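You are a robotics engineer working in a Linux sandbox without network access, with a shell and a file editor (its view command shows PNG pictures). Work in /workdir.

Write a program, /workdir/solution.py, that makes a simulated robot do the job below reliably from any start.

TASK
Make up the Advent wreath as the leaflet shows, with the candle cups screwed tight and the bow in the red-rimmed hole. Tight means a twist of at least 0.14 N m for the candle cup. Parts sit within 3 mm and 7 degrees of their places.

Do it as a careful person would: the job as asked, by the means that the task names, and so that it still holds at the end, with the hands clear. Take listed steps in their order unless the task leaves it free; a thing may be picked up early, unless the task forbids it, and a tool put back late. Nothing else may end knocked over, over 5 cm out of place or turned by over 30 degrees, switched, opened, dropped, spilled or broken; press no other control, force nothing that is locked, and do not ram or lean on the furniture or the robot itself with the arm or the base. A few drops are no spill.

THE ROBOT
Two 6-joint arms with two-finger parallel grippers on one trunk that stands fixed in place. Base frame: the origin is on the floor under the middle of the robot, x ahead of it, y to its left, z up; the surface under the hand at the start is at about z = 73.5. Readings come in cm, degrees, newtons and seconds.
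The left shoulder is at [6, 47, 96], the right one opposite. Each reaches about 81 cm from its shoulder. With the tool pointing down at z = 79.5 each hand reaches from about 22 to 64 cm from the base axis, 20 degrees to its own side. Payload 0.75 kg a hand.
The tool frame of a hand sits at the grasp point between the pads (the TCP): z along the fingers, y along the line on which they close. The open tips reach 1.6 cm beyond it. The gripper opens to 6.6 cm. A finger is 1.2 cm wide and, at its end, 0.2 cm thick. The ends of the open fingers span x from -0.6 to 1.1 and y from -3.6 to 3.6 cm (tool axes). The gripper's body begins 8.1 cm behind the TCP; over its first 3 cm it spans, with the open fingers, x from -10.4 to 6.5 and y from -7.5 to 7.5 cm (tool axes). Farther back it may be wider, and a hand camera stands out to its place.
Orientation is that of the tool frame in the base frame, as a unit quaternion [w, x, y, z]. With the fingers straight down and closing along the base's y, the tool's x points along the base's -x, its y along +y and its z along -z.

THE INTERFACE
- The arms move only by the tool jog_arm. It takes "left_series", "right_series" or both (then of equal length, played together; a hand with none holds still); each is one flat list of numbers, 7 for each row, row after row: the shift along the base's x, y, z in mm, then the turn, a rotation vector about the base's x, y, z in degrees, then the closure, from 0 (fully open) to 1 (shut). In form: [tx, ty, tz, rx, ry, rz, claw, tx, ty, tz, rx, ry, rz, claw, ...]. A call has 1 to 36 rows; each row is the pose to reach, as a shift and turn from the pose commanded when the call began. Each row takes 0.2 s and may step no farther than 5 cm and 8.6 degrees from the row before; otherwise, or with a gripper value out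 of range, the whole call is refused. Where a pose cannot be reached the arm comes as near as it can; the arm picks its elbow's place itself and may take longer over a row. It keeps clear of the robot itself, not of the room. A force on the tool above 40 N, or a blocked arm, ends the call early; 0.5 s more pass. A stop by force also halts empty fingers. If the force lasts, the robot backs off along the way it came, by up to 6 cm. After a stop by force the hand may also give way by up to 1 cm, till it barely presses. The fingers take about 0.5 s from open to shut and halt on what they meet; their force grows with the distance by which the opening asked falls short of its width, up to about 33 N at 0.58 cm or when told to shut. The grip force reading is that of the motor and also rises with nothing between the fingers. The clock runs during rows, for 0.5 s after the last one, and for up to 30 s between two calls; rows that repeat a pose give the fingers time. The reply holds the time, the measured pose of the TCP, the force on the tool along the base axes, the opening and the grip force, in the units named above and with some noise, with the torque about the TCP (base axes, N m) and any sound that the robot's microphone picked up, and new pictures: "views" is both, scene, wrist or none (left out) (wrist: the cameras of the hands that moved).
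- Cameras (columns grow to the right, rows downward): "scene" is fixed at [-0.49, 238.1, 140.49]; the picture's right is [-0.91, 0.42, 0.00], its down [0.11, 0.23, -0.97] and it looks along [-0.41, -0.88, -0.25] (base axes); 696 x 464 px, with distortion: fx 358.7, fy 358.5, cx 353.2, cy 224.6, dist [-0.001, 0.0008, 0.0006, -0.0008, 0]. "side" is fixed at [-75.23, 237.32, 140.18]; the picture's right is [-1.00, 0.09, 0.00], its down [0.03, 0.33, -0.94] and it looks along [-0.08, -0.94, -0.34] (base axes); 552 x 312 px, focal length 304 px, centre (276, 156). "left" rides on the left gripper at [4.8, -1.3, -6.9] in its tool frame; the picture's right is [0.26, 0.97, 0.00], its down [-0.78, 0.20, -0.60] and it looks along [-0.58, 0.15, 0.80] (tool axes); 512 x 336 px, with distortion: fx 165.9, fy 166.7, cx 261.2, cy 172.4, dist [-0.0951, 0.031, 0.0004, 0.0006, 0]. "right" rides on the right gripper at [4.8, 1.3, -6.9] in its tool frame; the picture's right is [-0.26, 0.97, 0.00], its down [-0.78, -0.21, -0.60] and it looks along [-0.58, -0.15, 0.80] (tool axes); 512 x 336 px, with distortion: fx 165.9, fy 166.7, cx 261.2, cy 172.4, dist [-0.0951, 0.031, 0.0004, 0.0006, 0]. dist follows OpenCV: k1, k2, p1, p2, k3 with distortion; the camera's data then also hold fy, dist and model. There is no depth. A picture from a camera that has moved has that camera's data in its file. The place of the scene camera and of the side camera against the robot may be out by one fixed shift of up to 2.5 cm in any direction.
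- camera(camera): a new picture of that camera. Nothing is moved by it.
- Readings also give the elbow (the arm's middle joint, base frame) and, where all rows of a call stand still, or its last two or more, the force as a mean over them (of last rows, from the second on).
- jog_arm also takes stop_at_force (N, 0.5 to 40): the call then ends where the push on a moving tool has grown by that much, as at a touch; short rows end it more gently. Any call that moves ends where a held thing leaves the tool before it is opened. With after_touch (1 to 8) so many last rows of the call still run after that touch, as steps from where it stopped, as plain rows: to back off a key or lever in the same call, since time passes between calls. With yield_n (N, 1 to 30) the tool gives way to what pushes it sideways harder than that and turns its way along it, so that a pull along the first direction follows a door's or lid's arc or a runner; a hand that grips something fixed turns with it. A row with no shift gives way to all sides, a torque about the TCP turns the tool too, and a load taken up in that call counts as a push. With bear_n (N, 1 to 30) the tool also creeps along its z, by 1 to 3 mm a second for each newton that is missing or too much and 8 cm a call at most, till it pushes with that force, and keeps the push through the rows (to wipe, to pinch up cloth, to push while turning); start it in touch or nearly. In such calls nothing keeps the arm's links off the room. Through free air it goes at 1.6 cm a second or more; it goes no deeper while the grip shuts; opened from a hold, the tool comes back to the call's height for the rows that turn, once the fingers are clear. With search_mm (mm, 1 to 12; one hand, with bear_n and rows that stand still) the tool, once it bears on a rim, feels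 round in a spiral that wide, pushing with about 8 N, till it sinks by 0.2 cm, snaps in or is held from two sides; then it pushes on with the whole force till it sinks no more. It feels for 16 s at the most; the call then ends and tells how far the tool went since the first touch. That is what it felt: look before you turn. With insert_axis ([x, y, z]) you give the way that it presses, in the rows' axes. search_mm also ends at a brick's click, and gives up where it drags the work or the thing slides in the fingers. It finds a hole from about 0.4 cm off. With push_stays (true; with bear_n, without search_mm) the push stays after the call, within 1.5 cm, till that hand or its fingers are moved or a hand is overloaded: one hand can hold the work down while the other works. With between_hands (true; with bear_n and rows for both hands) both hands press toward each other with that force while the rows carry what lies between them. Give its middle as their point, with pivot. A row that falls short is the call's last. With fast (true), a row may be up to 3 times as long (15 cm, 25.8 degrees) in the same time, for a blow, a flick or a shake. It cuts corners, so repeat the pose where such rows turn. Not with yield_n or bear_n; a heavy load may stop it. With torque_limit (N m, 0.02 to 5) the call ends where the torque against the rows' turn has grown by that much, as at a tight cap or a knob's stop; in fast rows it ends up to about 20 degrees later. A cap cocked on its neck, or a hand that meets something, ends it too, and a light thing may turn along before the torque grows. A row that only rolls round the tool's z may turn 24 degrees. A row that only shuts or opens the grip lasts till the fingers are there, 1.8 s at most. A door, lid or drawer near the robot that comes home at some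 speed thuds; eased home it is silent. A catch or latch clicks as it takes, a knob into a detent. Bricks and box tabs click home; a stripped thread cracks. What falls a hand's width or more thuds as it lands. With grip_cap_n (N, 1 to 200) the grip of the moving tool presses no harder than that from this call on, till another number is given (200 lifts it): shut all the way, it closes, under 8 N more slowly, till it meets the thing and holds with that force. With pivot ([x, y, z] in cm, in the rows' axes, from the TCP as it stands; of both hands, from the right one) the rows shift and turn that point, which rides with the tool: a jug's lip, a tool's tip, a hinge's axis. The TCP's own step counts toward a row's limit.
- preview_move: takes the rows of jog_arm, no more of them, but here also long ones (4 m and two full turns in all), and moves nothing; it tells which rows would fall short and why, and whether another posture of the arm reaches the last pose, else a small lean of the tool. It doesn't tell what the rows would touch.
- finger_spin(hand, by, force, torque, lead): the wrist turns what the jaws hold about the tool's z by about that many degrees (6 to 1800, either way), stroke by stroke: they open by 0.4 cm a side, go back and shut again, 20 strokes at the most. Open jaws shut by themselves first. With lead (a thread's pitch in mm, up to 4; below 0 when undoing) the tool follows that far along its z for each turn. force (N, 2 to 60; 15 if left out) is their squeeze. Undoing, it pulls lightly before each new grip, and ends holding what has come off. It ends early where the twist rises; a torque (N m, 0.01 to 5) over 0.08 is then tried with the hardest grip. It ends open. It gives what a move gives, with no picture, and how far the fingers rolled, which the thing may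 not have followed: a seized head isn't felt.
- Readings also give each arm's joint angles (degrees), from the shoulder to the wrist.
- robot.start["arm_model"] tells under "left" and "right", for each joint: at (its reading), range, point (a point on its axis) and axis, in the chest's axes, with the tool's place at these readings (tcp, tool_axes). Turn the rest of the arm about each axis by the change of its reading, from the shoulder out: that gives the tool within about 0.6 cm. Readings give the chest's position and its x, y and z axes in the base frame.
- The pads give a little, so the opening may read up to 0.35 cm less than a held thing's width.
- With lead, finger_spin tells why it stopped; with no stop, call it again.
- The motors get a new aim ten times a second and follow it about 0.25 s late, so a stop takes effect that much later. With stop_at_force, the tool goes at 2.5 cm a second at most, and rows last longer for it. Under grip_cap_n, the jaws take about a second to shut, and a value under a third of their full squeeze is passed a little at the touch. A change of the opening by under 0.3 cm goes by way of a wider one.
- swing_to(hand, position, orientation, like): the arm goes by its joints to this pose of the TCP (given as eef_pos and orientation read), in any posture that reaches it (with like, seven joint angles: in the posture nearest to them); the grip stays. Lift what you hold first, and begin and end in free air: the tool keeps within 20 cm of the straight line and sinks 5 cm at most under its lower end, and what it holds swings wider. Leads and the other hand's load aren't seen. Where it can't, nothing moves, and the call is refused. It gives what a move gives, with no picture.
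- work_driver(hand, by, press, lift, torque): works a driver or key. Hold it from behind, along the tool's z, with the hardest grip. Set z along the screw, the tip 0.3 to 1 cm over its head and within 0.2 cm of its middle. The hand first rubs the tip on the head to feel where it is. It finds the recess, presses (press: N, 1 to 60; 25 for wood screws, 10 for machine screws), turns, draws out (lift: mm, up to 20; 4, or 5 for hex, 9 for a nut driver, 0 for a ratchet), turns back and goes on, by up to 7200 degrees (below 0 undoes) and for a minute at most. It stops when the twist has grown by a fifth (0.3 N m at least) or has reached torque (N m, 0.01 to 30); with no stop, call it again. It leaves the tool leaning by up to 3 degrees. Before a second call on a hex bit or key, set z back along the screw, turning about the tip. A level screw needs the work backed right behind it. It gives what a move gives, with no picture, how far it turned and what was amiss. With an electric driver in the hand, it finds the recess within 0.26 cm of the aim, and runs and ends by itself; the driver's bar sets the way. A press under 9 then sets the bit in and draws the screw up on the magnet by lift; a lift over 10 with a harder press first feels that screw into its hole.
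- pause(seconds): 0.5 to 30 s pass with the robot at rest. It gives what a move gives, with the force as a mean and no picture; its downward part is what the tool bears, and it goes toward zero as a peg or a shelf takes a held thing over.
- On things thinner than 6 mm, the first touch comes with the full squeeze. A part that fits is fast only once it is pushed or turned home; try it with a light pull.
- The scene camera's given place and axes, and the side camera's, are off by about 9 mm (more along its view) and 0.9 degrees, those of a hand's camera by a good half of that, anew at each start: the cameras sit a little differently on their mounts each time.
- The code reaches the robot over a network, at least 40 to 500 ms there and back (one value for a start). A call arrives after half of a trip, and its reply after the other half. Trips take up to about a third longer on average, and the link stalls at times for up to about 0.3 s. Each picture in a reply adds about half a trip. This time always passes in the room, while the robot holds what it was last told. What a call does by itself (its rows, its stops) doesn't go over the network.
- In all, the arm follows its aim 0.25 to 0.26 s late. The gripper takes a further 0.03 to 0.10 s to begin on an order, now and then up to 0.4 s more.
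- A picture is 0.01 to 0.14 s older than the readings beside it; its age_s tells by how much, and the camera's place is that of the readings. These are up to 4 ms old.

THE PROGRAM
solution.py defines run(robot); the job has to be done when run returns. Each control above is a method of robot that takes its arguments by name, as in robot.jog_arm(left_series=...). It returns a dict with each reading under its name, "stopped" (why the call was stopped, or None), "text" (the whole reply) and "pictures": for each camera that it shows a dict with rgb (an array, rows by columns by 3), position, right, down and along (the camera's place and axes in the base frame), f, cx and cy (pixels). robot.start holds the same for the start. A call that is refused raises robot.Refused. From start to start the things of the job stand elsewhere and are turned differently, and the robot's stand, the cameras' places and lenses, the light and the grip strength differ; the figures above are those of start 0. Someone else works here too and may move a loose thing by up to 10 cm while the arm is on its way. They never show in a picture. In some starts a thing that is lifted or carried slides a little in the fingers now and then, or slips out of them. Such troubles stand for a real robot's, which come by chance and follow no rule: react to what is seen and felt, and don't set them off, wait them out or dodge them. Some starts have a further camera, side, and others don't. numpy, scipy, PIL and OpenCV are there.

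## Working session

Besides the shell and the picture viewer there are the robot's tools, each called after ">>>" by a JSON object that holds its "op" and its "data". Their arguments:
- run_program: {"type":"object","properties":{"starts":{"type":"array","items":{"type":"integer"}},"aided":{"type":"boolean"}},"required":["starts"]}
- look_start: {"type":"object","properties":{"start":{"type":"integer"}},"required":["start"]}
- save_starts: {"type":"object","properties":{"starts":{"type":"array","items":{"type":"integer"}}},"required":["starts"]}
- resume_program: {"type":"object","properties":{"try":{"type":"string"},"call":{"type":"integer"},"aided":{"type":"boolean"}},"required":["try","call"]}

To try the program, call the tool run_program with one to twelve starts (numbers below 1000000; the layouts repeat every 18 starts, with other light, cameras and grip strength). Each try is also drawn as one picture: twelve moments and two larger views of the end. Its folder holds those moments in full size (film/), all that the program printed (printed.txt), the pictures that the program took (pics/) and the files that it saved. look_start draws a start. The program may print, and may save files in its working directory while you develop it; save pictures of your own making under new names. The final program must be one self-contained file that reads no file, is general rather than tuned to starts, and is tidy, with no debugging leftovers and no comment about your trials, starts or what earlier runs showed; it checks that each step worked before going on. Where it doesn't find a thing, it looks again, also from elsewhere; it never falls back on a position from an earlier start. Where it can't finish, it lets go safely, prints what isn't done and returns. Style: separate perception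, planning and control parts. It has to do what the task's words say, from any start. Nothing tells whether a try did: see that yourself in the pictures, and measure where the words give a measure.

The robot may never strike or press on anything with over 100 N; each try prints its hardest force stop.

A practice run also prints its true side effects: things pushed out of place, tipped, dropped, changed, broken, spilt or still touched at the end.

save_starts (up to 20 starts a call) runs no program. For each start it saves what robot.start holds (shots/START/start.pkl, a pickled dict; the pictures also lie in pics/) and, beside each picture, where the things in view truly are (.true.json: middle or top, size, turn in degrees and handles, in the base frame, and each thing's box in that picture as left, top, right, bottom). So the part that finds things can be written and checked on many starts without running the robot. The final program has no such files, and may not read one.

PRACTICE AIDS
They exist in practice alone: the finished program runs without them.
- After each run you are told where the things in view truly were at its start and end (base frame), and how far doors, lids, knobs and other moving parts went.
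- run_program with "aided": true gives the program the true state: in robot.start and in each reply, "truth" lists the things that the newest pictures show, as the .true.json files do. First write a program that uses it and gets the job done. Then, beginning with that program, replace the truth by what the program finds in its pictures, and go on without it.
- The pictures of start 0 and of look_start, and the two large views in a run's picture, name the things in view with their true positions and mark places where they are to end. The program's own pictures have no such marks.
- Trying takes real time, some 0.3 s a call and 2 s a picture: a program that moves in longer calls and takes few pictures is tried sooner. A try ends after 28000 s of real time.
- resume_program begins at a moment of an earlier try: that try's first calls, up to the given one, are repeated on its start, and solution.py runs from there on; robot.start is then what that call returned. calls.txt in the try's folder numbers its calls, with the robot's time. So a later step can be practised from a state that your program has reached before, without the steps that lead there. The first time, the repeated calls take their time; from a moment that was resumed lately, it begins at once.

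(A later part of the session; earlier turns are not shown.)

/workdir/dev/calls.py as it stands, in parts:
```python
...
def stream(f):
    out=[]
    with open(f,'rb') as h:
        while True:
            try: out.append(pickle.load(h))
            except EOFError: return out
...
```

>>> {"op": "run_program", "data": {"starts": [18,19,20,21,22,23,24,25,26,27,28,30], "aided": true}}

```text
start 18: the program ran to its end; ended at 2454 s after 865 calls; force stops 0; side effects: none; picture: runs/025_start18/film.png
truly, at the start (base frame, cm): pink candle middle [53.6, 21.2, 81.2], turned -90.0 degrees; purple candle middle [53.6, 32.4, 81.2], turned -90.0 degrees; purple candle middle [53.6, 26.8, 81.2], turned -90.0 degrees; purple candle middle [53.6, 15.6, 81.2], turned -90.0 degrees; pine cone pick middle [29.9, -22.6, 75.9], turned -63.0 degrees; pine cone pick middle [59.0, -34.1, 75.9], turned 48.0 degrees; pine cone pick middle [36.3, -57.5, 75.0], turned 36.0 degrees; pine cone pick middle [37.9, -21.2, 75.9], turned 105.0 degrees; red bauble pick middle [63.9, -41.1, 75.6], turned 0.0 degrees; red bauble pick middle [47.2, -38.3, 75.6], turned -129.0 degrees; gold bauble pick middle [69.9, -34.8, 75.6], turned 13.0 degrees; gold bauble pick middle [37.1, -54.9, 75.3], turned 67.0 degrees; bow pick middle [29.2, -33.8, 77.0], turned 162.0 degrees; candle cup middle [40.5, 35.7, 76.0], turned -146.0 degrees; candle cup middle [37.5, 23.2, 76.0], turned -84.0 degrees; candle cup middle [38.0, 14.2, 76.0], turned 171.0 degrees
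truly, at the end (base frame, cm): pink candle middle [31.9, -12.4, 85.1], turned 130.0 degrees; purple candle middle [48.8, -13.2, 85.1], turned -142.0 degrees; purple candle middle [32.7, 4.5, 85.4], turned 24.0 degrees; purple candle middle [49.7, 3.7, 85.1], turned -172.0 degrees; pine cone pick middle [44.8, -15.7, 78.4], turned 104.0 degrees; pine cone pick middle [35.8, -15.2, 78.4], turned 57.0 degrees; pine cone pick middle [36.9, 7.0, 78.4], turned -63.0 degrees; pine cone pick middle [45.8, 6.5, 78.4], turned -8.0 degrees; red bauble pick middle [40.2, -16.3, 78.1], turned -116.0 degrees; red bauble pick middle [41.3, 7.6, 78.1], turned 65.0 degrees; gold bauble pick middle [52.4, -7.4, 78.1], turned 161.0 degrees; gold bauble pick middle [52.6, -2.4, 78.1], turned 168.0 degrees; bow pick middle [28.8, -3.8, 77.8], turned -153.0 degrees; candle cup middle [49.7, 3.7, 79.1], turned -61.0 degrees; candle cup middle [31.9, -12.4, 79.1], turned 5.0 degrees; candle cup middle [48.8, -13.3, 79.1], turned -1.0 degrees
The wreath is made up.

start 19: the program ran to its end; ended at 2848 s after 1029 calls; force stops 0; side effects: none; picture: runs/025_start19/film.png
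truly, at the start (base frame, cm): pink candle middle [53.6, 31.2, 81.2], turned -90.0 degrees; purple candle middle [53.6, 42.4, 81.2], turned -90.0 degrees; purple candle middle [53.6, 36.8, 81.2], turned -90.0 degrees; purple candle middle [53.6, 25.6, 81.2], turned -90.0 degrees; pine cone pick middle [50.0, -34.3, 75.9], turned 135.0 degrees; pine cone pick middle [54.4, -38.3, 75.6], turned 63.0 degrees; pine cone pick middle [58.4, -40.1, 75.0], turned 35.0 degrees; pine cone pick middle [44.0, -38.2, 75.7], turned 61.0 degrees; red bauble pick middle [36.4, -28.3, 75.6], turned 164.0 degrees; red bauble pick middle [42.2, -16.4, 77.3], turned -5.0 degrees; gold bauble pick middle [47.8, -30.5, 75.6], turned -62.0 degrees; gold bauble pick middle [66.9, -38.0, 75.4], turned -68.0 degrees; bow pick middle [30.9, -14.5, 77.0], turned 78.0 degrees; candle cup middle [50.7, 50.8, 75.3], turned 111.0 degrees; candle cup middle [26.3, 42.5, 76.0], turned 174.0 degrees; candle cup middle [26.9, 34.6, 76.0], turned 126.0 degrees
truly, at the end (base frame, cm): pink candle middle [32.5, -3.8, 85.1], turned 46.0 degrees; purple candle middle [49.5, -3.5, 85.1], turned 62.0 degrees; purple candle middle [49.2, 13.4, 85.1], turned -88.0 degrees; purple candle middle [32.3, 13.2, 85.1], turned -138.0 degrees; pine cone pick middle [36.2, 15.9, 78.4], turned 167.0 degrees; pine cone pick middle [36.5, -6.3, 78.4], turned 128.0 degrees; pine cone pick middle [45.2, 16.0, 78.4], turned -94.0 degrees; pine cone pick middle [45.5, -6.2, 78.4], turned -13.0 degrees; red bauble pick middle [40.7, 16.8, 78.1], turned 123.0 degrees; red bauble pick middle [41.0, -7.2, 78.1], turned -65.0 degrees; gold bauble pick middle [52.5, 7.5, 78.1], turned -76.0 degrees; gold bauble pick middle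 [52.6, 2.5, 78.1], turned -120.0 degrees; bow pick middle [28.9, 4.6, 77.8], turned 149.0 degrees; candle cup middle [32.5, -3.8, 79.1], turned -140.0 degrees; candle cup middle [32.2, 13.2, 79.1], turned 169.0 degrees; candle cup middle [49.2, 13.4, 79.1], turned -98.0 degrees
The wreath is made up.

start 20: the program ran to its end; ended at 2775 s after 876 calls; force stops 1, the hardest at 40 N; side effects: none; picture: runs/025_start20/film.png
truly, at the start (base frame, cm): pink candle middle [53.6, 26.2, 81.2], turned -90.0 degrees; purple candle middle [53.6, 37.4, 81.2], turned -90.0 degrees; purple candle middle [53.6, 31.8, 81.2], turned -90.0 degrees; purple candle middle [53.6, 20.6, 81.2], turned -90.0 degrees; pine cone pick middle [56.7, -30.1, 76.2], turned -26.0 degrees; pine cone pick middle [42.4, -50.9, 75.3], turned 43.0 degrees; pine cone pick middle [28.2, -28.9, 75.9], turned -5.0 degrees; pine cone pick middle [38.3, -53.3, 75.0], turned 158.0 degrees; red bauble pick middle [49.3, -24.9, 75.6], turned 129.0 degrees; red bauble pick middle [53.8, -55.3, 74.7], turned -153.0 degrees; gold bauble pick middle [47.0, -23.4, 77.0], turned 172.0 degrees; gold bauble pick middle [34.5, -55.8, 74.7], turned -53.0 degrees; bow pick middle [37.1, -23.5, 76.2], turned -103.0 degrees; candle cup middle [32.5, 30.4, 76.0], turned 159.0 degrees; candle cup middle [29.1, 38.6, 76.0], turned -49.0 degrees; candle cup middle [58.3, 36.8, 76.0], turned 103.0 degrees
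truly, at the end (base frame, cm): pink candle middle [53.7, 26.2, 81.2], turned -90.0 degrees; purple candle middle [53.7, 37.4, 81.2], turned -90.0 degrees; purple candle middle [53.7, 31.8, 81.2], turned -90.0 degrees; purple candle middle [53.7, 20.6, 81.2], turned -90.0 degrees; pine cone pick middle [37.1, 11.7, 78.4], turned -105.0 degrees; pine cone pick middle [46.1, 11.2, 78.4], turned -31.0 degrees; pine cone pick middle [44.7, -11.1, 78.4], turned -82.0 degrees; pine cone pick middle [35.7, -10.5, 78.4], turned -107.0 degrees; red bauble pick middle [51.2, -27.0, 75.6], turned 42.0 degrees; red bauble pick middle [53.8, -55.3, 74.7], turned -153.0 degrees; gold bauble pick middle [48.0, -25.2, 75.6], turned 121.0 degrees; gold bauble pick middle [52.4, -2.9, 78.1], turned -74.0 degrees; bow pick middle [28.9, 1.0, 77.8], turned 24.0 degrees; candle cup middle [48.8, -8.7, 79.1], turned 25.0 degrees; candle cup middle [49.9, 8.3, 79.1], turned 96.0 degrees; candle cup middle [31.9, -7.6, 79.1], turned 162.0 degrees
enough

start 21: the program ran to its end; ended at 2851 s after 1013 calls; force stops 0; side effects: none; picture: runs/025_start21/film.png
truly, at the start (base frame, cm): pink candle middle [53.6, 26.2, 81.2], turned -90.0 degrees; purple candle middle [53.6, 37.4, 81.2], turned -90.0 degrees; purple candle middle [53.6, 31.8, 81.2], turned -90.0 degrees; purple candle middle [53.6, 20.6, 81.2], turned -90.0 degrees; pine cone pick middle [56.1, -42.4, 76.2], turned 89.0 degrees; pine cone pick middle [39.0, -19.5, 75.9], turned -108.0 degrees; pine cone pick middle [59.5, -55.8, 75.0], turned 72.0 degrees; pine cone pick middle [46.5, -52.7, 75.0], turned -175.0 degrees; red bauble pick middle [49.6, -29.9, 76.0], turned -111.0 degrees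; red bauble pick middle [59.7, -30.4, 75.6], turned 102.0 degrees; gold bauble pick middle [50.1, -24.3, 75.6], turned 93.0 degrees; gold bauble pick middle [40.9, -34.4, 76.4], turned -128.0 degrees; bow pick middle [35.4, -31.7, 76.2], turned -62.0 degrees; candle cup middle [28.2, 22.4, 76.0], turned 119.0 degrees; candle cup middle [40.4, 45.7, 75.3], turned -152.0 degrees; candle cup middle [47.3, 25.1, 76.0], turned -149.0 degrees
truly, at the end (base frame, cm): pink candle middle [32.2, -7.9, 85.1], turned -2.0 degrees; purple candle middle [49.1, -8.5, 85.1], turned -30.0 degrees; purple candle middle [49.7, 8.5, 85.1], turned 60.0 degrees; purple candle middle [32.8, 9.0, 85.1], turned -166.0 degrees; pine cone pick middle [36.8, 11.5, 78.4], turned -169.0 degrees; pine cone pick middle [45.1, -11.0, 78.4], turned 76.0 degrees; pine cone pick middle [36.1, -10.7, 78.4], turned -44.0 degrees; pine cone pick middle [45.8, 11.3, 78.4], turned -128.0 degrees; red bauble pick middle [41.4, 12.3, 78.1], turned -148.0 degrees; red bauble pick middle [40.5, -11.7, 78.1], turned -45.0 degrees; gold bauble pick middle [52.6, -2.6, 78.1], turned -148.0 degrees; gold bauble pick middle [52.8, 2.4, 78.1], turned 125.0 degrees; bow pick middle [29.0, 0.7, 77.8], turned -34.0 degrees; candle cup middle [49.1, -8.5, 79.1], turned -159.0 degrees; candle cup middle [32.2, -7.9, 79.1], turned 35.0 degrees; candle cup middle [32.8, 9.1, 79.1], turned -77.0 degrees
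The wreath is made up.

start 22: the program ran to its end; ended at 3276 s after 1256 calls; force stops 0; side effects: none; picture: runs/025_start22/film.png
truly, at the start (base frame, cm): pink candle middle [53.6, 31.2, 81.2], turned -90.0 degrees; purple candle middle [53.6, 42.4, 81.2], turned -90.0 degrees; purple candle middle [53.6, 36.8, 81.2], turned -90.0 degrees; purple candle middle [53.6, 25.6, 81.2], turned -90.0 degrees; pine cone pick middle [50.3, -48.9, 75.0], turned 167.0 degrees; pine cone pick middle [39.1, -38.0, 76.2], turned -61.0 degrees; pine cone pick middle [39.8, -26.7, 76.2], turned 69.0 degrees; pine cone pick middle [65.4, -28.1, 75.9], turned 102.0 degrees; red bauble pick middle [46.6, -27.2, 75.6], turned 130.0 degrees; red bauble pick middle [29.8, -27.8, 75.6], turned 139.0 degrees; gold bauble pick middle [46.3, -11.0, 75.6], turned 162.0 degrees; gold bauble pick middle [57.9, -32.1, 75.6], turned 89.0 degrees; bow pick middle [29.3, -23.9, 76.2], turned -31.0 degrees; candle cup middle [40.3, 31.6, 76.0], turned -91.0 degrees; candle cup middle [32.0, 42.6, 76.0], turned -137.0 degrees; candle cup middle [42.6, 43.8, 76.0], turned 66.0 degrees
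truly, at the end (base frame, cm): pink candle middle [35.4, -2.9, 85.1], turned -5.0 degrees; purple candle middle [52.1, 0.0, 85.1], turned 11.0 degrees; purple candle middle [49.3, 16.7, 85.1], turned 92.0 degrees; purple candle middle [32.6, 13.8, 85.1], turned -151.0 degrees; pine cone pick middle [39.8, -4.8, 78.4], turned 120.0 degrees; pine cone pick middle [48.7, -3.2, 78.4], turned -24.0 degrees; pine cone pick middle [44.9, 18.6, 78.4], turned 121.0 degrees; pine cone pick middle [36.0, 17.1, 78.4], turned -46.0 degrees; red bauble pick middle [40.3, 18.8, 78.1], turned 81.0 degrees; red bauble pick middle [44.3, -4.9, 78.1], turned -79.0 degrees; gold bauble pick middle [53.5, 11.4, 78.1], turned -159.0 degrees; gold bauble pick middle [54.3, 6.4, 78.1], turned 106.0 degrees; bow pick middle [30.5, 4.9, 77.8], turned 173.0 degrees; candle cup middle [52.1, 0.0, 79.1], turned -41.0 degrees; candle cup middle [32.5, 13.9, 79.1], turned -128.0 degrees; candle cup middle [49.3, 16.7, 79.1], turned 43.0 degrees
The wreath is made up.

start 23: the program ran to its end; ended at 2657 s after 920 calls; force stops 1, the hardest at 40 N; side effects: none; picture: runs/025_start23/film.png
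truly, at the start (base frame, cm): pink candle middle [53.6, 26.2, 81.2], turned -90.0 degrees; purple candle middle [53.6, 37.4, 81.2], turned -90.0 degrees; purple candle middle [53.6, 31.8, 81.2], turned -90.0 degrees; purple candle middle [53.6, 20.6, 81.2], turned -90.0 degrees; pine cone pick middle [55.3, -37.8, 78.0], turned -79.0 degrees; pine cone pick middle [54.7, -43.7, 76.2], turned -6.0 degrees; pine cone pick middle [48.8, -38.7, 75.9], turned 170.0 degrees; pine cone pick middle [45.6, -42.6, 75.8], turned 36.0 degrees; red bauble pick middle [37.7, -24.2, 75.6], turned 98.0 degrees; red bauble pick middle [36.6, -29.5, 75.6], turned 159.0 degrees; gold bauble pick middle [36.7, -34.2, 75.6], turned 75.0 degrees; gold bauble pick middle [60.1, -22.9, 75.6], turned 34.0 degrees; bow pick middle [47.5, -22.0, 76.2], turned -131.0 degrees; candle cup middle [40.3, 26.9, 76.0], turned -89.0 degrees; candle cup middle [27.1, 33.1, 76.0], turned 28.0 degrees; candle cup middle [34.3, 41.3, 76.0], turned 176.0 degrees
truly, at the end (base frame, cm): pink candle middle [32.7, -8.4, 85.1], turned -21.0 degrees; purple candle middle [49.6, -8.4, 85.1], turned 3.0 degrees; purple candle middle [49.7, 8.6, 85.1], turned 65.0 degrees; purple candle middle [32.7, 8.6, 85.1], turned -121.0 degrees; pine cone pick middle [45.7, 11.3, 78.4], turned -114.0 degrees; pine cone pick middle [36.7, 11.2, 78.4], turned 102.0 degrees; pine cone pick middle [36.7, -11.0, 78.4], turned 1.0 degrees; pine cone pick middle [45.7, -11.1, 78.4], turned 79.0 degrees; red bauble pick middle [41.2, 12.1, 78.1], turned -158.0 degrees; red bauble pick middle [41.2, -11.9, 78.1], turned -127.0 degrees; gold bauble pick middle [52.9, -2.4, 78.1], turned 90.0 degrees; gold bauble pick middle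 [52.9, 2.6, 78.1], turned -169.0 degrees; bow pick middle [29.2, 0.1, 77.8], turned 16.0 degrees; candle cup middle [49.7, -8.4, 79.1], turned 168.0 degrees; candle cup middle [32.7, -8.4, 79.1], turned -120.0 degrees; candle cup middle [49.7, 8.6, 79.1], turned 31.0 degrees
The wreath is made up.

start 24: the program ran to its end; ended at 2988 s after 1065 calls; force stops 0; side effects: none; picture: runs/025_start24/film.png
truly, at the start (base frame, cm): pink candle middle [53.6, 26.2, 81.2], turned -90.0 degrees; purple candle middle [53.6, 37.4, 81.2], turned -90.0 degrees; purple candle middle [53.6, 31.8, 81.2], turned -90.0 degrees; purple candle middle [53.6, 20.6, 81.2], turned -90.0 degrees; pine cone pick middle [55.6, -47.2, 75.3], turned -89.0 degrees; pine cone pick middle [40.9, -31.1, 76.2], turned 27.0 degrees; pine cone pick middle [38.2, -35.7, 75.9], turned -103.0 degrees; pine cone pick middle [32.3, -36.8, 75.9], turned 90.0 degrees; red bauble pick middle [57.0, -24.9, 75.6], turned 2.0 degrees; gold bauble pick middle [69.5, -24.7, 75.6], turned -4.0 degrees; gold bauble pick middle [47.8, -15.5, 75.6], turned 89.0 degrees; bow pick middle [27.1, -31.9, 77.0], turned 74.0 degrees; candle cup middle [60.3, 35.7, 76.0], turned -51.0 degrees; candle cup middle [48.4, 20.5, 76.0], turned 178.0 degrees; candle cup middle [47.2, 43.2, 76.0], turned -44.0 degrees; candle cup middle [32.4, 38.8, 76.0], turned -60.0 degrees
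truly, at the end (base frame, cm): pink candle middle [32.3, -8.3, 85.1], turned -14.0 degrees; purple candle middle [49.3, -8.1, 85.1], turned -44.0 degrees; purple candle middle [49.1, 8.9, 85.1], turned 61.0 degrees; purple candle middle [32.1, 8.7, 85.1], turned -119.0 degrees; pine cone pick middle [45.0, 11.5, 78.4], turned -10.0 degrees; pine cone pick middle [36.1, 11.4, 78.4], turned -77.0 degrees; pine cone pick middle [45.3, -10.8, 78.4], turned 15.0 degrees; pine cone pick middle [36.3, -10.9, 78.4], turned 91.0 degrees; red bauble pick middle [40.9, -11.7, 78.1], turned 60.0 degrees; red bauble pick middle [40.6, 12.3, 78.1], turned 71.0 degrees; gold bauble pick middle [52.4, 2.9, 78.1], turned -106.0 degrees; gold bauble pick middle [52.5, -2.0, 78.1], turned -101.0 degrees; bow pick middle [28.7, 0.2, 77.8], turned 89.0 degrees; candle cup middle [32.1, 8.7, 79.1], turned -142.0 degrees; candle cup middle [32.3, -8.3, 79.1], turned 145.0 degrees; candle cup middle [49.1, 8.9, 79.1], turned 75.0 degrees
The wreath is made up.

start 25: the program ran to its end; ended at 2378 s after 837 calls; force stops 1, the hardest at 46 N; side effects: none; picture: runs/025_start25/film.png
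truly, at the start (base frame, cm): pink candle middle [53.6, 26.2, 81.2], turned -90.0 degrees; purple candle middle [53.6, 37.4, 81.2], turned -90.0 degrees; purple candle middle [53.6, 31.8, 81.2], turned -90.0 degrees; purple candle middle [53.6, 20.6, 81.2], turned -90.0 degrees; pine cone pick middle [50.6, -23.0, 75.9], turned 172.0 degrees; pine cone pick middle [34.7, -35.2, 75.9], turned 172.0 degrees; pine cone pick middle [37.7, -30.8, 75.9], turned 46.0 degrees; pine cone pick middle [65.8, -35.9, 75.9], turned -94.0 degrees; red bauble pick middle [50.9, -40.0, 75.6], turned -10.0 degrees; red bauble pick middle [56.5, -18.4, 75.6], turned 26.0 degrees; gold bauble pick middle [23.4, -31.8, 75.6], turned -130.0 degrees; gold bauble pick middle [42.7, -44.9, 75.3], turned -1.0 degrees; bow pick middle [39.5, -22.1, 77.0], turned 9.0 degrees; candle cup middle [52.9, 46.4, 75.3], turned -59.0 degrees; candle cup middle [29.4, 39.8, 76.0], turned 45.0 degrees; candle cup middle [61.3, 33.4, 76.0], turned 121.0 degrees
truly, at the end (base frame, cm): pink candle middle [53.7, 26.1, 81.2], turned -90.0 degrees; purple candle middle [53.7, 37.3, 81.2], turned -90.0 degrees; purple candle middle [53.7, 31.7, 81.2], turned -90.0 degrees; purple candle middle [53.7, 20.5, 81.2], turned -90.0 degrees; pine cone pick middle [44.2, 14.2, 78.4], turned -147.0 degrees; pine cone pick middle [53.7, -7.8, 78.4], turned -31.0 degrees; pine cone pick middle [44.7, -8.1, 78.4], turned 105.0 degrees; pine cone pick middle [53.1, 14.4, 78.4], turned 13.0 degrees; red bauble pick middle [50.9, -40.1, 75.6], turned -10.0 degrees; red bauble pick middle [57.2, -19.0, 75.6], turned 20.0 degrees; gold bauble pick middle [23.5, -31.8, 75.6], turned -139.0 degrees; gold bauble pick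 middle [42.9, -44.9, 75.3], turned -1.0 degrees; bow pick middle [37.0, 2.9, 77.8], turned -163.0 degrees; candle cup middle [40.6, -5.5, 79.1], turned 108.0 degrees; candle cup middle [57.6, -5.1, 79.1], turned -98.0 degrees; candle cup middle [40.3, 11.5, 79.1], turned 146.0 degrees
enough

start 26: the program ran to its end; ended at 2702 s after 861 calls; force stops 0; side effects: none; picture: runs/025_start26/film.png
truly, at the start (base frame, cm): pink candle middle [53.6, 26.2, 81.2], turned -90.0 degrees; purple candle middle [53.6, 37.4, 81.2], turned -90.0 degrees; purple candle middle [53.6, 31.8, 81.2], turned -90.0 degrees; purple candle middle [53.6, 20.6, 81.2], turned -90.0 degrees; pine cone pick middle [63.3, -29.0, 75.9], turned 161.0 degrees; pine cone pick middle [39.4, -37.5, 75.9], turned -53.0 degrees; pine cone pick middle [37.8, -31.2, 75.9], turned -82.0 degrees; pine cone pick middle [38.0, -46.2, 75.0], turned -19.0 degrees; red bauble pick middle [69.3, -29.6, 75.6], turned 30.0 degrees; red bauble pick middle [54.5, -60.3, 74.7], turned -120.0 degrees; gold bauble pick middle [49.8, -23.8, 75.6], turned 89.0 degrees; gold bauble pick middle [22.6, -39.3, 75.6], turned -166.0 degrees; bow pick middle [27.5, -20.7, 77.0], turned -31.0 degrees; candle cup middle [25.7, 31.9, 76.0], turned 23.0 degrees; candle cup middle [27.7, 25.0, 76.0], turned 135.0 degrees; candle cup middle [27.9, 38.7, 76.0], turned -99.0 degrees
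truly, at the end (base frame, cm): pink candle middle [32.4, -8.0, 85.1], turned -4.0 degrees; purple candle middle [49.4, -8.2, 85.1], turned -28.0 degrees; purple candle middle [49.7, 8.7, 85.1], turned 61.0 degrees; purple candle middle [32.7, 9.0, 85.1], turned -166.0 degrees; pine cone pick middle [36.7, 11.6, 78.4], turned -167.0 degrees; pine cone pick middle [45.8, 11.5, 78.4], turned -102.0 degrees; pine cone pick middle [45.4, -10.8, 78.4], turned -30.0 degrees; pine cone pick middle [36.4, -10.6, 78.4], turned -10.0 degrees; red bauble pick middle [41.2, 12.4, 78.1], turned -114.0 degrees; red bauble pick middle [40.9, -11.6, 78.1], turned -101.0 degrees; gold bauble pick middle [52.8, 2.7, 78.1], turned -83.0 degrees; gold bauble pick middle [52.8, -2.3, 78.1], turned 171.0 degrees; bow pick middle [29.1, 0.6, 77.8], turned -16.0 degrees; candle cup middle [49.7, 8.7, 79.1], turned -120.0 degrees; candle cup middle [49.4, -8.2, 79.1], turned -146.0 degrees; candle cup middle [32.7, 9.0, 79.1], turned -127.0 degrees
The wreath is made up.

start 27: the program ran to its end; ended at 3183 s after 1150 calls; force stops 0; side effects: none; picture: runs/025_start27/film.png
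truly, at the start (base frame, cm): pink candle middle [53.6, 26.2, 81.2], turned -90.0 degrees; purple candle middle [53.6, 37.4, 81.2], turned -90.0 degrees; purple candle middle [53.6, 31.8, 81.2], turned -90.0 degrees; purple candle middle [53.6, 20.6, 81.2], turned -90.0 degrees; pine cone pick middle [48.1, -50.2, 75.0], turned 58.0 degrees; pine cone pick middle [46.7, -16.5, 75.9], turned -22.0 degrees; pine cone pick middle [50.3, -46.8, 75.0], turned -133.0 degrees; pine cone pick middle [44.8, -50.5, 75.0], turned 48.0 degrees; red bauble pick middle [20.9, -29.1, 75.3], turned -141.0 degrees; red bauble pick middle [40.6, -40.8, 75.6], turned -101.0 degrees; gold bauble pick middle [38.6, -35.2, 75.6], turned -64.0 degrees; gold bauble pick middle [69.8, -29.4, 75.6], turned -32.0 degrees; bow pick middle [37.5, -28.5, 76.3], turned -165.0 degrees; candle cup middle [59.0, 32.8, 76.0], turned -166.0 degrees; candle cup middle [26.5, 29.6, 76.0], turned 67.0 degrees; candle cup middle [62.6, 39.7, 76.0], turned 44.0 degrees
truly, at the end (base frame, cm): pink candle middle [33.0, -8.9, 85.1], turned 158.0 degrees; purple candle middle [49.9, -9.2, 85.1], turned -14.0 degrees; purple candle middle [33.4, 8.1, 85.1], turned 104.0 degrees; purple candle middle [50.3, 7.8, 85.1], turned 106.0 degrees; pine cone pick middle [36.9, -11.6, 78.4], turned 152.0 degrees; pine cone pick middle [37.4, 10.6, 78.4], turned -94.0 degrees; pine cone pick middle [45.9, -11.8, 78.4], turned -117.0 degrees; pine cone pick middle [46.4, 10.4, 78.4], turned -40.0 degrees; red bauble pick middle [41.4, -12.5, 78.1], turned -105.0 degrees; red bauble pick middle [42.0, 11.5, 78.1], turned 62.0 degrees; gold bauble pick middle [53.5, 1.7, 78.1], turned -112.0 degrees; gold bauble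 pick middle [53.3, -3.3, 78.1], turned 165.0 degrees; bow pick middle [29.7, -0.3, 77.8], turned 79.0 degrees; candle cup middle [33.0, -8.8, 79.1], turned -124.0 degrees; candle cup middle [50.3, 7.7, 79.1], turned -156.0 degrees; candle cup middle [33.4, 8.1, 79.1], turned 14.0 degrees
The wreath is made up.

start 28: the program ran to its end; ended at 3136 s after 1140 calls; force stops 1, the hardest at 40 N; side effects: none; picture: runs/025_start28/film.png
truly, at the start (base frame, cm): pink candle middle [53.6, 26.2, 81.2], turned -90.0 degrees; purple candle middle [53.6, 37.4, 81.2], turned -90.0 degrees; purple candle middle [53.6, 31.8, 81.2], turned -90.0 degrees; purple candle middle [53.6, 20.6, 81.2], turned -90.0 degrees; pine cone pick middle [58.0, -36.8, 75.9], turned -114.0 degrees; pine cone pick middle [63.8, -29.7, 75.9], turned 162.0 degrees; pine cone pick middle [28.6, -25.9, 75.9], turned -137.0 degrees; pine cone pick middle [40.8, -33.4, 76.3], turned 33.0 degrees; red bauble pick middle [41.5, -36.3, 76.6], turned -167.0 degrees; red bauble pick middle [65.4, -54.8, 74.7], turned -72.0 degrees; gold bauble pick middle [38.8, -31.8, 76.4], turned 2.0 degrees; gold bauble pick middle [45.8, -35.9, 77.6], turned 30.0 degrees; bow pick middle [32.9, -20.9, 77.0], turned -22.0 degrees; candle cup middle [41.3, 24.2, 76.0], turned -65.0 degrees; candle cup middle [39.5, 45.6, 75.3], turned 156.0 degrees; candle cup middle [47.0, 48.2, 75.1], turned -8.0 degrees
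truly, at the end (base frame, cm): pink candle middle [39.3, -5.4, 85.1], turned -22.0 degrees; purple candle middle [56.2, -3.3, 85.1], turned -30.0 degrees; purple candle middle [54.1, 13.5, 85.1], turned 61.0 degrees; purple candle middle [37.3, 11.5, 85.1], turned 89.0 degrees; pine cone pick middle [43.6, -7.5, 78.4], turned 166.0 degrees; pine cone pick middle [52.5, -6.5, 78.4], turned -51.0 degrees; pine cone pick middle [49.9, 15.7, 78.4], turned -140.0 degrees; pine cone pick middle [40.9, 14.6, 78.4], turned -61.0 degrees; red bauble pick middle [45.3, 16.0, 78.1], turned 131.0 degrees; red bauble pick middle [48.1, -7.8, 78.1], turned -86.0 degrees; gold bauble pick middle [58.1, 7.9, 78.1], turned -99.0 degrees; gold bauble pick middle [58.7, 3.0, 78.1], turned 17.0 degrees; bow pick middle [34.8, 2.6, 77.8], turned 129.0 degrees; candle cup middle [54.1, 13.5, 79.1], turned -67.0 degrees; candle cup middle [37.3, 11.5, 79.1], turned -141.0 degrees; candle cup middle [56.1, -3.3, 79.1], turned 140.0 degrees
The wreath is made up.

start 30: the program ran to its end; ended at 3517 s after 1188 calls; force stops 1, the hardest at 40 N; side effects: none; picture: runs/025_start30/film.png
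truly, at the start (base frame, cm): pink candle middle [53.6, 31.2, 81.2], turned -90.0 degrees; purple candle middle [53.6, 42.4, 81.2], turned -90.0 degrees; purple candle middle [53.6, 36.8, 81.2], turned -90.0 degrees; purple candle middle [53.6, 25.6, 81.2], turned -90.0 degrees; pine cone pick middle [64.9, -35.1, 75.9], turned -156.0 degrees; pine cone pick middle [50.0, -25.8, 75.9], turned 3.0 degrees; pine cone pick middle [31.2, -17.3, 75.9], turned 141.0 degrees; red bauble pick middle [56.6, -14.1, 75.6], turned 19.0 degrees; gold bauble pick middle [34.7, -10.0, 75.6], turned 80.0 degrees; gold bauble pick middle [22.6, -7.6, 75.6], turned 86.0 degrees; bow pick middle [27.6, -28.7, 77.0], turned 145.0 degrees; candle cup middle [31.1, 26.4, 76.0], turned 147.0 degrees; candle cup middle [45.4, 43.2, 76.0], turned -57.0 degrees; candle cup middle [36.9, 37.4, 76.0], turned -166.0 degrees; candle cup middle [63.3, 39.2, 76.0], turned -132.0 degrees; fir ring middle [41.1, 5.0, 76.3], turned -90.0 degrees
truly, at the end (base frame, cm): pink candle middle [31.8, -3.3, 85.1], turned 48.0 degrees; purple candle middle [48.7, -2.6, 85.1], turned 15.0 degrees; purple candle middle [48.1, 14.4, 85.1], turned 91.0 degrees; purple candle middle [31.1, 13.6, 85.1], turned 74.0 degrees; pine cone pick middle [35.9, -5.7, 78.4], turned 30.0 degrees; pine cone pick middle [44.9, -5.4, 78.4], turned 124.0 degrees; pine cone pick middle [44.0, 16.8, 78.4], turned -31.0 degrees; pine cone pick middle [35.0, 16.5, 78.4], turned 104.0 degrees; red bauble pick middle [39.4, 17.5, 78.1], turned -26.0 degrees; red bauble pick middle [40.4, -6.5, 78.1], turned -54.0 degrees; gold bauble pick middle [51.5, 8.5, 78.1], turned -144.0 degrees; gold bauble pick middle [51.7, 3.6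, 78.1], turned -155.0 degrees; bow pick middle [27.9, 5.0, 77.8], turned 148.0 degrees; candle cup middle [31.8, -3.3, 79.1], turned 145.0 degrees; candle cup middle [48.7, -2.6, 79.1], turned -142.0 degrees; candle cup middle [31.1, 13.7, 79.1], turned -166.0 degrees
The wreath is made up.
```

```bash
cd /workdir; cp -r src /workdir/dev/src_025; ls -la runs/025_*/keep.pkl | awk '{print $5/1e6,$9}'; for r in runs/025_*; do echo "== $r $(tail -1 $r/dev.log)"; awk '/STEP/{s=$3" "$4} /TROUBLE|CRASH/{$2=""; print "   ",s,$0}' $r/dev.log | cut -c1-130; done
```

```text
80.9462 runs/025_start18/keep.pkl
91.8423 runs/025_start19/keep.pkl
77.916 runs/025_start20/keep.pkl
100.622 runs/025_start21/keep.pkl
99.008 runs/025_start22/keep.pkl
82.2761 runs/025_start23/keep.pkl
99.4161 runs/025_start24/keep.pkl
80.4564 runs/025_start25/keep.pkl
78.8996 runs/025_start26/keep.pkl
120.516 runs/025_start27/keep.pkl
105.578 runs/025_start28/keep.pkl
105.17 runs/025_start30/keep.pkl
== runs/025_start18 [865] END calls 865 pics 219 wall 2516 cpu 147 
    5 purple [709]  the fingers missed the purple
== runs/025_start19 [1029] END calls 1029 pics 252 wall 3178 cpu 157 
    8 cup [88]  the cup can't be put in as it is held
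    8 cup [133]  stopped in row 4 (right hand): the held thing left the tool; the commanded pose is now the measured one
    5 cup [227]  stopped in row 5 (left hand): the held thing left the tool; the commanded pose is now the measured one
    8 purple [888]  the purple sits askew in the fingers
== runs/025_start20 [876] END calls 876 pics 235 wall 2826 cpu 203 
    8 cup [111]  the fingers missed the cup
    8 cup [115]  the cup is no longer there
    8 cup [155]  stopped in row 5 (right hand): the force on the tool passed its limit at 40 N (the readings are from after the st
    8 cup [194]  stopped in row 8 (right hand): the held thing left the tool; the commanded pose is now the measured one
    5 cup [282]  the fingers missed the cup
    1 cup [501]  stopped in row 4 (left hand): the held thing left the tool; the commanded pose is now the measured one
    1 cup [515]  stopped in row 4 (left hand): the held thing left the tool; the commanded pose is now the measured one
    2 cone [712]  the part is out of reach
    2 cone [720]  the fingers missed the cone
    2 cone [725]  the part is out of reach
    2 cone [728]  the part is out of reach
    2 cone [732]  the part is out of reach
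    2 cone [736]  the part is out of reach
    2 cone [739]  the part is out of reach
    2 cone [747]  the fingers missed the cone
    7 gold [794]  the gold is no longer there
    6 gold [849]  no gold to be found
    6 gold [875]  no gold to be found
== runs/025_start21 [1013] END calls 1013 pics 256 wall 3065 cpu 150 
    8 cup [84]  out of reach
    12 cup [326]  out of reach
    7 gold [740]  the gold can't be put in as it is held
== runs/025_start22 [1256] END calls 1256 pics 275 wall 3633 cpu 167 
    8 cup [146]  the fingers missed the cup
    8 cup [192]  the fingers missed the cup
    8 cup [266]  the fingers missed the cup
    12 cup [424]  the cup can't be put in as it is held
== runs/025_start23 [920] END calls 920 pics 221 wall 2906 cpu 153 
    5 cup [149]  the cup is no longer there
    9 cone [449]  the cone has moved
== runs/025_start24 [1065] END calls 1065 pics 274 wall 3396 cpu 178 
    8 cup [81]  out of reach
    5 cup [261]  the cup won't go in
    12 cup [379]  the cup can't be put in as it is held
== runs/025_start25 [837] END calls 837 pics 220 wall 2469 cpu 154 
    8 cup [96]  the cup can't be put in as it is held
    12 cup [346]  the fingers missed the cup
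    12 cup [351]  the cup has moved
    1 cup [515]  stopped in row 7 (right hand): the held thing left the tool; the commanded pose is now the measured one
    1 cup [543]  stopped in row 5 (left hand): the held thing left the tool; the commanded pose is now the measured one
    1 cup [578]  TROUBLE stopped in row 5 (left hand): the held thing left the tool; the commanded pose is now the measured one
    1 cup [579]  TROUBLE the cup slipped out
    1 cup [591]  the cup slipped out
    7 gold [803]  the part is out of reach
    7 gold [806]  the part is out of reach
    7 gold [809]  the part is out of reach
    7 gold [812]  the part is out of reach
    7 gold [815]  the part is out of reach
    7 gold [818]  the part is out of reach
    7 gold [821]  the part is out of reach
    7 gold [824]  the part is out of reach
    7 gold [827]  the part is out of reach
    7 gold [830]  the part is out of reach
    6 gold [833]  the part is out of reach
    6 gold [836]  the part is out of reach
== runs/025_start26 [861] END calls 861 pics 209 wall 3038 cpu 143 
    5 cup [153]  stopped in row 7 (left hand): the held thing left the tool; the commanded pose is now the measured one
== runs/025_start27 [1150] END calls 1150 pics 313 wall 3325 cpu 192 
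    8 cup [68]  the cup is no longer there
    0 bow [486]  the bow has moved
    2 cone [632]  the cone has moved
    3 red [773]  the red can't be put in as it is held
    5 purple [869]  the purple sits askew in the fingers
    1 purple [1089]  the purple won't go in
== runs/025_start28 [1140] END calls 1140 pics 294 wall 3537 cpu 185 
    12 cup [302]  stopped in row 2 (left hand): the force on the tool passed its limit at 40 N (the readings are from after the st
    12 cup [362]  the right arm fell short
    4 cone [690]  no way to move the right arm
    7 gold [803]  the gold is no longer there
    3 red [930]  the red is no longer there
== runs/025_start30 [1188] END calls 1188 pics 287 wall 3933 cpu 175 
    5 cup [264]  the cup won't go in
    12 cup [443]  the fingers missed the cup
    2 cone [786]  the cone has moved
    7 gold [824]  the gold can't be put in as it is held
    6 gold [943]  the gold can't be put in as it is held
    3 red [1037]  no way to put the red down
    1 purple [1153]  no way to move the left arm
```

```bash
cd /workdir; cat > dev/lg.sh <<'E'
#!/bin/bash
# lg.sh run from to [extra-exclude]
awk -v a=$2 -v b=$3 '{n=substr($1,2)+0} n>=a&&n<=b' /workdir/runs/$1/dev.log | grep -vE "${4:-travel|  back |  scan |TIME|  dry |  lower |  site }" | sed -E 's/ +/ /g; s/\[ /[/g; s/ \]/]/g; s/the commanded pose is now the measured one//; s/\(the readings are from after the stop[^)]*\)//' | cut -c1-${W:-190}
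E
chmod +x dev/lg.sh; dev/lg.sh 025_start19 60 250 "travel|  back |  scan |TIME|  dry |  lower |  site |turned"
```

```text
[60] in hand [0.22 -0.08 -0.39] 4.43 0.59 #4
[71] STEP 8 cup 
[74] inspect cup [41.69 5.84 76.53] [-0.03 0.17 -0.08] 0 0.84 #5
[74] move right 1.90 0.15 [-0.05 0. 0.86] [-0.31 0. -0.95] None 
[75] pregrasp [-0.02 0.04 0.02] 0.71 #6
[77] at [-0. -0.02 -0.02] [-8.6 -14.9 3.8] 
[78] gap 2.59 20.10 
[85] held foot [-0.16 -0.21 0.08] tilt 3.30 q 0.76 offset [-0.01 0. 0.09] #8
[88] held foot [-0.19 0.17 -0.19] tilt 10.30 q 0.71 offset [-0.01 0. 0.06] #10
[88] TROUBLE the cup can't be put in as it is held 
[92] in hand [-0.04 0.09 -0.35] 3.11 0.69 #11
[102] STEP 8 cup 
[104] inspect cup [38.76 5.52 76.56] [0.01 0.02 -0.04] 0 0.84 #12
[104] move right 2.90 0.15 [-0.07 0. 0.87] [-0.44 0. -0.9] None 
[105] pregrasp [0.01 -0.04 -0.] 0.75 #13
[107] at [-0.02 0.06 0.04] [-5.5 -10.8 3.7] 
[108] gap 2.53 19.70 
[114] held foot [-0.13 0.06 -0.01] tilt 4.20 q 0.85 offset [0.13 -0.01 0.04] #15
[117] held foot [-0.01 0.03 -0.07] tilt 1.60 q 0.85 offset [0.09 0. 0.01] #17
[121] landed [0.86 0.76 -2.78] [-0.1 0.8 2.] 
[122] felt [-0.85 -0.01 -4.87] the right tool went since the first touch: [-0.12, -0.22, -0.14] 
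[124] span [-45. 62.] lean 25.18 [0.1 -0.01 0.01] [47.02 48.49 66.51 -9.15 40.75 14.72] 
[133] !! stopped in row 4 (right hand): the held thing left the tool;  
[133] TROUBLE stopped in row 4 (right hand): the held thing left the tool;  
[134] STEP 8 cup 
[136] inspect cup [50.04 -2.94 79.79] [0.08 -0.04 0.13] 0 0.88 #18
[136] move right 5.70 0.15 [-0.07 0. 0.87] [-0.44 0. -0.9] None 
[137] pregrasp [0.02 0.04 0.03] 0.76 #19
[139] at [-0.03 0.09 0.1] [-8. -8.9 4.1] 
[140] gap 2.57 19.40 
[140] span [-45. 62.] lean 26.12 [0. -0.01 0.12] [47.42 48.54 66.74 -11.45 40.15 24.92] 
[173] crept 0.07 11 0.08 
[198] !! stopped in row 20 (right hand): the torque grew by the amount asked;  
[200] crept 0.36 20 0.10 
[203] confirm [-0.3 0.09 0.15] 0.88 ([26.9, 34.6, 76.0], 126.0, 0) None #20
[203] STEP 5 cup 
[206] inspect cup [27.29 35.3 76.43] [0.06 -0. -0.] 0 0.80 #21
[206] move left 1.20 0.15 [0.03 0. 0.85] [0.17 0. -0.98] None 
[207] pregrasp [0.03 -0.06 0.01] 0.77 #22
[209] at [-0.07 0.05 0.03] [0.1 -0.1 3.1] 
[210] gap 2.58 18.40 
[215] held foot [-0.06 -0.24 0.14] tilt 6.30 q 0.74 offset [-0.04 -0.02 -0.01] #24
[218] held foot [-0.21 0.16 0.07] tilt 5.80 q 0.64 offset [-0. -0.01 0.01] #26
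[221] held foot [0. -0.1 -0.05] tilt 2.90 q 0.62 offset [0.03 -0.06 0.03] #28
[223] landed [-0.19 0.5 -3.52] [0.5 -0.3 2.5] 
[224] felt [-1.89 1.47 -7.38] the left tool went since the first touch: [-0.19, 0.23, -0.2] 
[225] span [-105. 17.] lean 10.57 [-0.05 0.11 -0.44] [34.16 43.67 73.36 8.44 55.22 133.85] 
[227] !! stopped in row 5 (left hand): the held thing left the tool;  
[227] TROUBLE stopped in row 5 (left hand): the held thing left the tool;  
[228] STEP 5 cup 
[230] inspect cup [49.7 14.11 79.66] [-0.31 0.1 0.] 0 0.76 #29
[230] move left 0.00 0.15 [0. 0. 0.85] [0. 0. -1.] None 
[231] pregrasp [0.01 0.12 0.02] 0.81 #30
[233] at [0.11 0.09 0.] [0.2 -0.4 3.5] 
[234] gap 2.63 17.50 
[234] span [-65. 57.] lean 0.49 [-0.02 0.01 -0.04] [36.78 48.87 62.24 -0.06 68.4 36.25] 
```

```bash
cd /workdir; cat dev/calls.py; cat > dev/cs.py <<'E'
from calls import stream
import sys,numpy as np
np.set_printoptions(precision=2,suppress=True,linewidth=200)
def show(run,a,b):
    for n,name,kw,r in stream(f'/workdir/runs/{run}/calls.pkl'):
        if a<=n<=b:
            for s in ('left','right'):
                if s+'_series' in kw:
                    R=np.reshape(kw[s+'_series'],(-1,7))
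                    print(n,s[0],len(R),'last',R[-1].round(1).tolist(),{k:v for k,v in kw.items() if 'series' not in k},'| t %.1f'%r['time'],r[s+'_eef_pos'],'gap',r[s+'_finger_gap'],r[s+'_grasp_force'],'F',r[s+'_wrist_force'],'T',r[s+'_wrist_torque'],(r['stopped'] or '')[:60])
if __name__=='__main__': show(sys.argv[1],int(sys.argv[2]),int(sys.argv[3]))
E
cd dev; python3 cs.py 025_start19 128 134; python3 cs.py 025_start19 223 228; python3 cs.py 025_start26 149 154;python3 cs.py 025_start20 497 502
```

```text
from sol import *
import pickle
np.set_printoptions(precision=2,suppress=True,linewidth=220)
def stream(f):
    out=[]
    with open(f,'rb') as h:
        while True:
            try: out.append(pickle.load(h))
            except EOFError: return out
ST=pickle.load(open('/workdir/shots/0/start.pkl','rb'))
KIN={s:Kinematics(ST,s) for s in SIDES}
def joints(r,s):
    q=np.array(r[s+'_joint angles'],float)[Kinematics.MOVING]
    place,_,piv,sp=KIN[s].chain(q); J=np.cross(sp,place-piv).T*RAD; miss=np.array(r[s+'_eef_pos'])-place
    return q+J.T@np.linalg.solve(J@J.T+0.1*np.eye(3),miss)
def tau(r,s):
    q=joints(r,s); place,_,piv,sp=KIN[s].chain(q)
    return np.cross(sp,place-piv)@np.array(r[s+'_wrist_force'])/100+sp@np.array(r[s+'_wrist_torque'])
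def show(C,a,b,s):
    for n,name,kw,r,*_ in C[a-1:b]:
        p=C[n-2][3]; ser=kw.get(s+'_series')
        if ser is None: continue
        row=np.array(ser[-7:-1]); q0=joints(p,s); place,_,piv,sp=KIN[s].chain(q0)
        J=np.vstack([np.cross(sp,place-piv).T*RAD*10,sp.T]); dq=np.linalg.solve(J,row)
        f=lambda v,k='%5.2f':' '.join(k%x for x in v)
        print(n,len(ser)//7,'cmd',f(row[:3],'%5.1f'),'got',f(10*(np.array(r[s+'_eef_pos'])-p[s+'_eef_pos']),'%5.1f'),'| dqc',f(dq[:5]),'| dq',f((joints(r,s)-q0)[:5]),'| tau',f(tau(r,s)[:5]))
    print(q0)
128 r 7 last [2.1, 0.1, 1.4, -0.0, -0.0, -0.0, 0.5] {} | t 391.1 [49.5, -4.05, 80.2] gap 3.58 0.2 F [14.4, 10.8, -1.6] T [0.0, 0.13, 0.15] 
129 r 1 last [0.0, 0.0, 0.0, 0.0, 0.0, 0.0, 1.0] {'grip_cap_n': 40} | t 392.1 [49.42, -4.03, 80.2] gap 2.58 29.1 F [14.2, 11.3, 0.4] T [-0.1, 0.54, 0.13] 
130 r 3 last [-2.3, 2.1, -1.4, 0.7, -0.3, -12.2, 1.0] {'torque_limit': 0.3} | t 393.5 [49.33, -3.96, 80.21] gap 2.55 28.9 F [10.7, 6.7, 0.6] T [0.07, 0.52, 0.13] 
131 r 24 last [-0.3, 4.6, -6.2, 4.4, -3.5, -96.1, 1.0] {'torque_limit': 0.12} | t 399.9 [49.59, -3.39, 81.0] gap 2.55 29.6 F [-8.0, -14.7, 3.6] T [0.17, 0.12, 0.12] 
132 r 1 last [0.0, 0.0, 0.0, 0.0, 0.0, 0.0, 0.5] {} | t 401.5 [49.17, -3.24, 80.54] gap 3.67 2.6 F [4.1, 4.1, 3.6] T [-0.18, 0.17, 0.0] 
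133 r 27 last [1.6, -5.4, 7.2, -5.2, 4.0, 108.3, 0.5] {} | t 403.0 [49.15, -3.42, 81.38] gap 3.57 0.0 F [-8.9, -12.4, 2.1] T [0.03, 0.07, 0.07] stopped in row 4 (right hand): the held thing left the tool;
134 r 8 last [-12.6, 7.8, 62.9, 1.5, -1.2, 0.4, 0.5] {} | t 405.3 [47.88, -2.77, 85.93] gap 3.57 0.1 F [0.5, 0.3, -5.0] T [0.09, -0.12, -0.09] 
223 l 14 last [0.2, 0.2, -5.7, 0.0, -0.0, 0.1, 1.0] {} | t 645.1 [49.73, 13.89, 81.59] gap 2.6 18.5 F [0.5, -0.3, 2.5] T [0.04, 0.08, 0.1] 
224 l 2 last [0.0, 0.0, 0.0, 0.0, 0.0, 0.0, 1.0] {'bear_n': 4, 'search_mm': 4, 'insert_axis': [0, 0, -1]} | t 662.6 [49.57, 14.14, 81.18] gap 2.58 18.3 F [10.8, -2.7, 8.2] T [0.14, 0.12, -0.27] 
225 r 25 last [-192.1, -459.7, 178.8, -11.5, 67.3, -151.0, 0.9] {} | t 668.3 [27.87, -36.98, 102.53] gap 0.55 0.0 F [5.2, 3.4, 2.6] T [0.1, -0.03, 0.13] 
226 l 1 last [0.0, 0.0, 0.0, 0.0, 0.0, 0.0, 0.5] {} | t 669.4 [49.41, 14.27, 80.92] gap 3.74 4.9 F [4.4, 1.2, 3.6] T [0.06, -0.05, -0.16] 
227 l 9 last [2.1, 3.0, 3.9, 0.5, 1.7, 17.2, 0.5] {} | t 670.9 [48.81, 14.4, 81.72] gap 3.6 0.4 F [-9.0, 5.6, 0.7] T [0.02, -0.03, 0.11] stopped in row 5 (left hand): the held thing left the tool; 
228 l 7 last [-1.4, 9.6, 58.8, -1.0, -0.9, -0.2, 0.5] {} | t 673.0 [48.3, 15.11, 86.22] gap 3.57 0.1 F [-0.3, -0.7, -4.3] T [0.01, -0.06, 0.06] 
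149 l 5 last [-0.6, 5.7, -30.7, 0.4, 0.7, 0.6, 0.5] {} | t 504.7 [25.99, 32.27, 79.44] gap 3.55 0.0 F [0.9, -1.9, 3.3] T [0.04, 0.08, -0.05] 
150 l 3 last [-0.1, 1.5, -18.3, -0.0, -0.0, -0.0, 0.5] {} | t 506.2 [25.9, 32.44, 77.61] gap 3.55 0.1 F [0.8, -1.8, 3.2] T [0.06, 0.12, -0.04] 
151 l 4 last [0.0, 0.0, 0.0, 0.0, 0.0, 0.0, 1.0] {'grip_cap_n': 20} | t 508.2 [25.87, 32.49, 77.52] gap 2.6 18.4 F [1.6, -2.4, 3.8] T [0.08, 0.15, -0.02] 
152 l 9 last [3.4, -4.4, 54.6, -1.0, -0.7, -0.1, 1.0] {} | t 510.9 [25.82, 32.55, 82.37] gap 2.6 18.8 F [-1.1, -0.1, -5.4] T [-0.01, -0.11, 0.06] 
153 l 27 last [250.7, -246.0, 12.5, -1.0, 1.4, -135.4, 1.0] {} | t 513.2 [32.45, 26.25, 83.26] gap 0.02 26.0 F [5.7, -4.8, -2.8] T [0.08, 0.03, -0.12] stopped in row 7 (left hand): the held thing left the tool; 
154 l 3 last [0.0, 0.0, 0.0, 0.0, 0.0, 0.0, 0.8] {} | t 515.2 [32.41, 26.32, 83.32] gap 1.19 0.0 F [1.0, -1.1, 0.2] T [0.03, 0.07, -0.02] 
497 l 14 last [0.1, -0.1, -5.5, 0.0, -0.0, 0.0, 1.0] {} | t 1513.7 [32.58, 8.33, 81.4] gap 2.54 19.3 F [0.1, -2.8, 2.9] T [0.09, -0.02, 0.0] 
498 l 2 last [0.0, 0.0, 0.0, 0.0, 0.0, 0.0, 1.0] {'bear_n': 4, 'search_mm': 4, 'insert_axis': [0, 0, -1]} | t 1531.4 [32.51, 8.58, 80.99] gap 2.57 18.5 F [-0.8, -1.6, 8.4] T [-0.23, -0.27, 0.04] 
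499 r 12 last [-86.4, -340.1, 198.9, -52.7, -15.6, 8.6, 0.9] {} | t 1534.7 [28.01, -35.34, 102.91] gap 0.83 0.0 F [5.5, 4.4, 2.4] T [0.1, -0.11, 0.1] 
500 l 1 last [0.0, 0.0, 0.0, 0.0, 0.0, 0.0, 0.5] {} | t 1536.1 [32.19, 8.63, 80.68] gap 3.74 5.9 F [2.5, -6.8, 5.0] T [0.02, 0.02, 0.0] 
501 l 14 last [-1.3, -0.2, 3.5, 0.9, 4.0, 56.7, 0.5] {} | t 1537.7 [31.39, 9.25, 80.99] gap 3.54 0.4 F [-2.8, 2.9, 0.5] T [-0.1, 0.0, 0.13] stopped in row 4 (left hand): the held thing left the tool; 
502 l 6 last [3.8, -2.2, 52.4, -1.0, -0.3, -0.3, 0.5] {} | t 1539.8 [31.53, 9.12, 85.25] gap 3.55 0.0 F [0.2, -0.7, -5.5] T [-0.09, 0.01, -0.03] 
```

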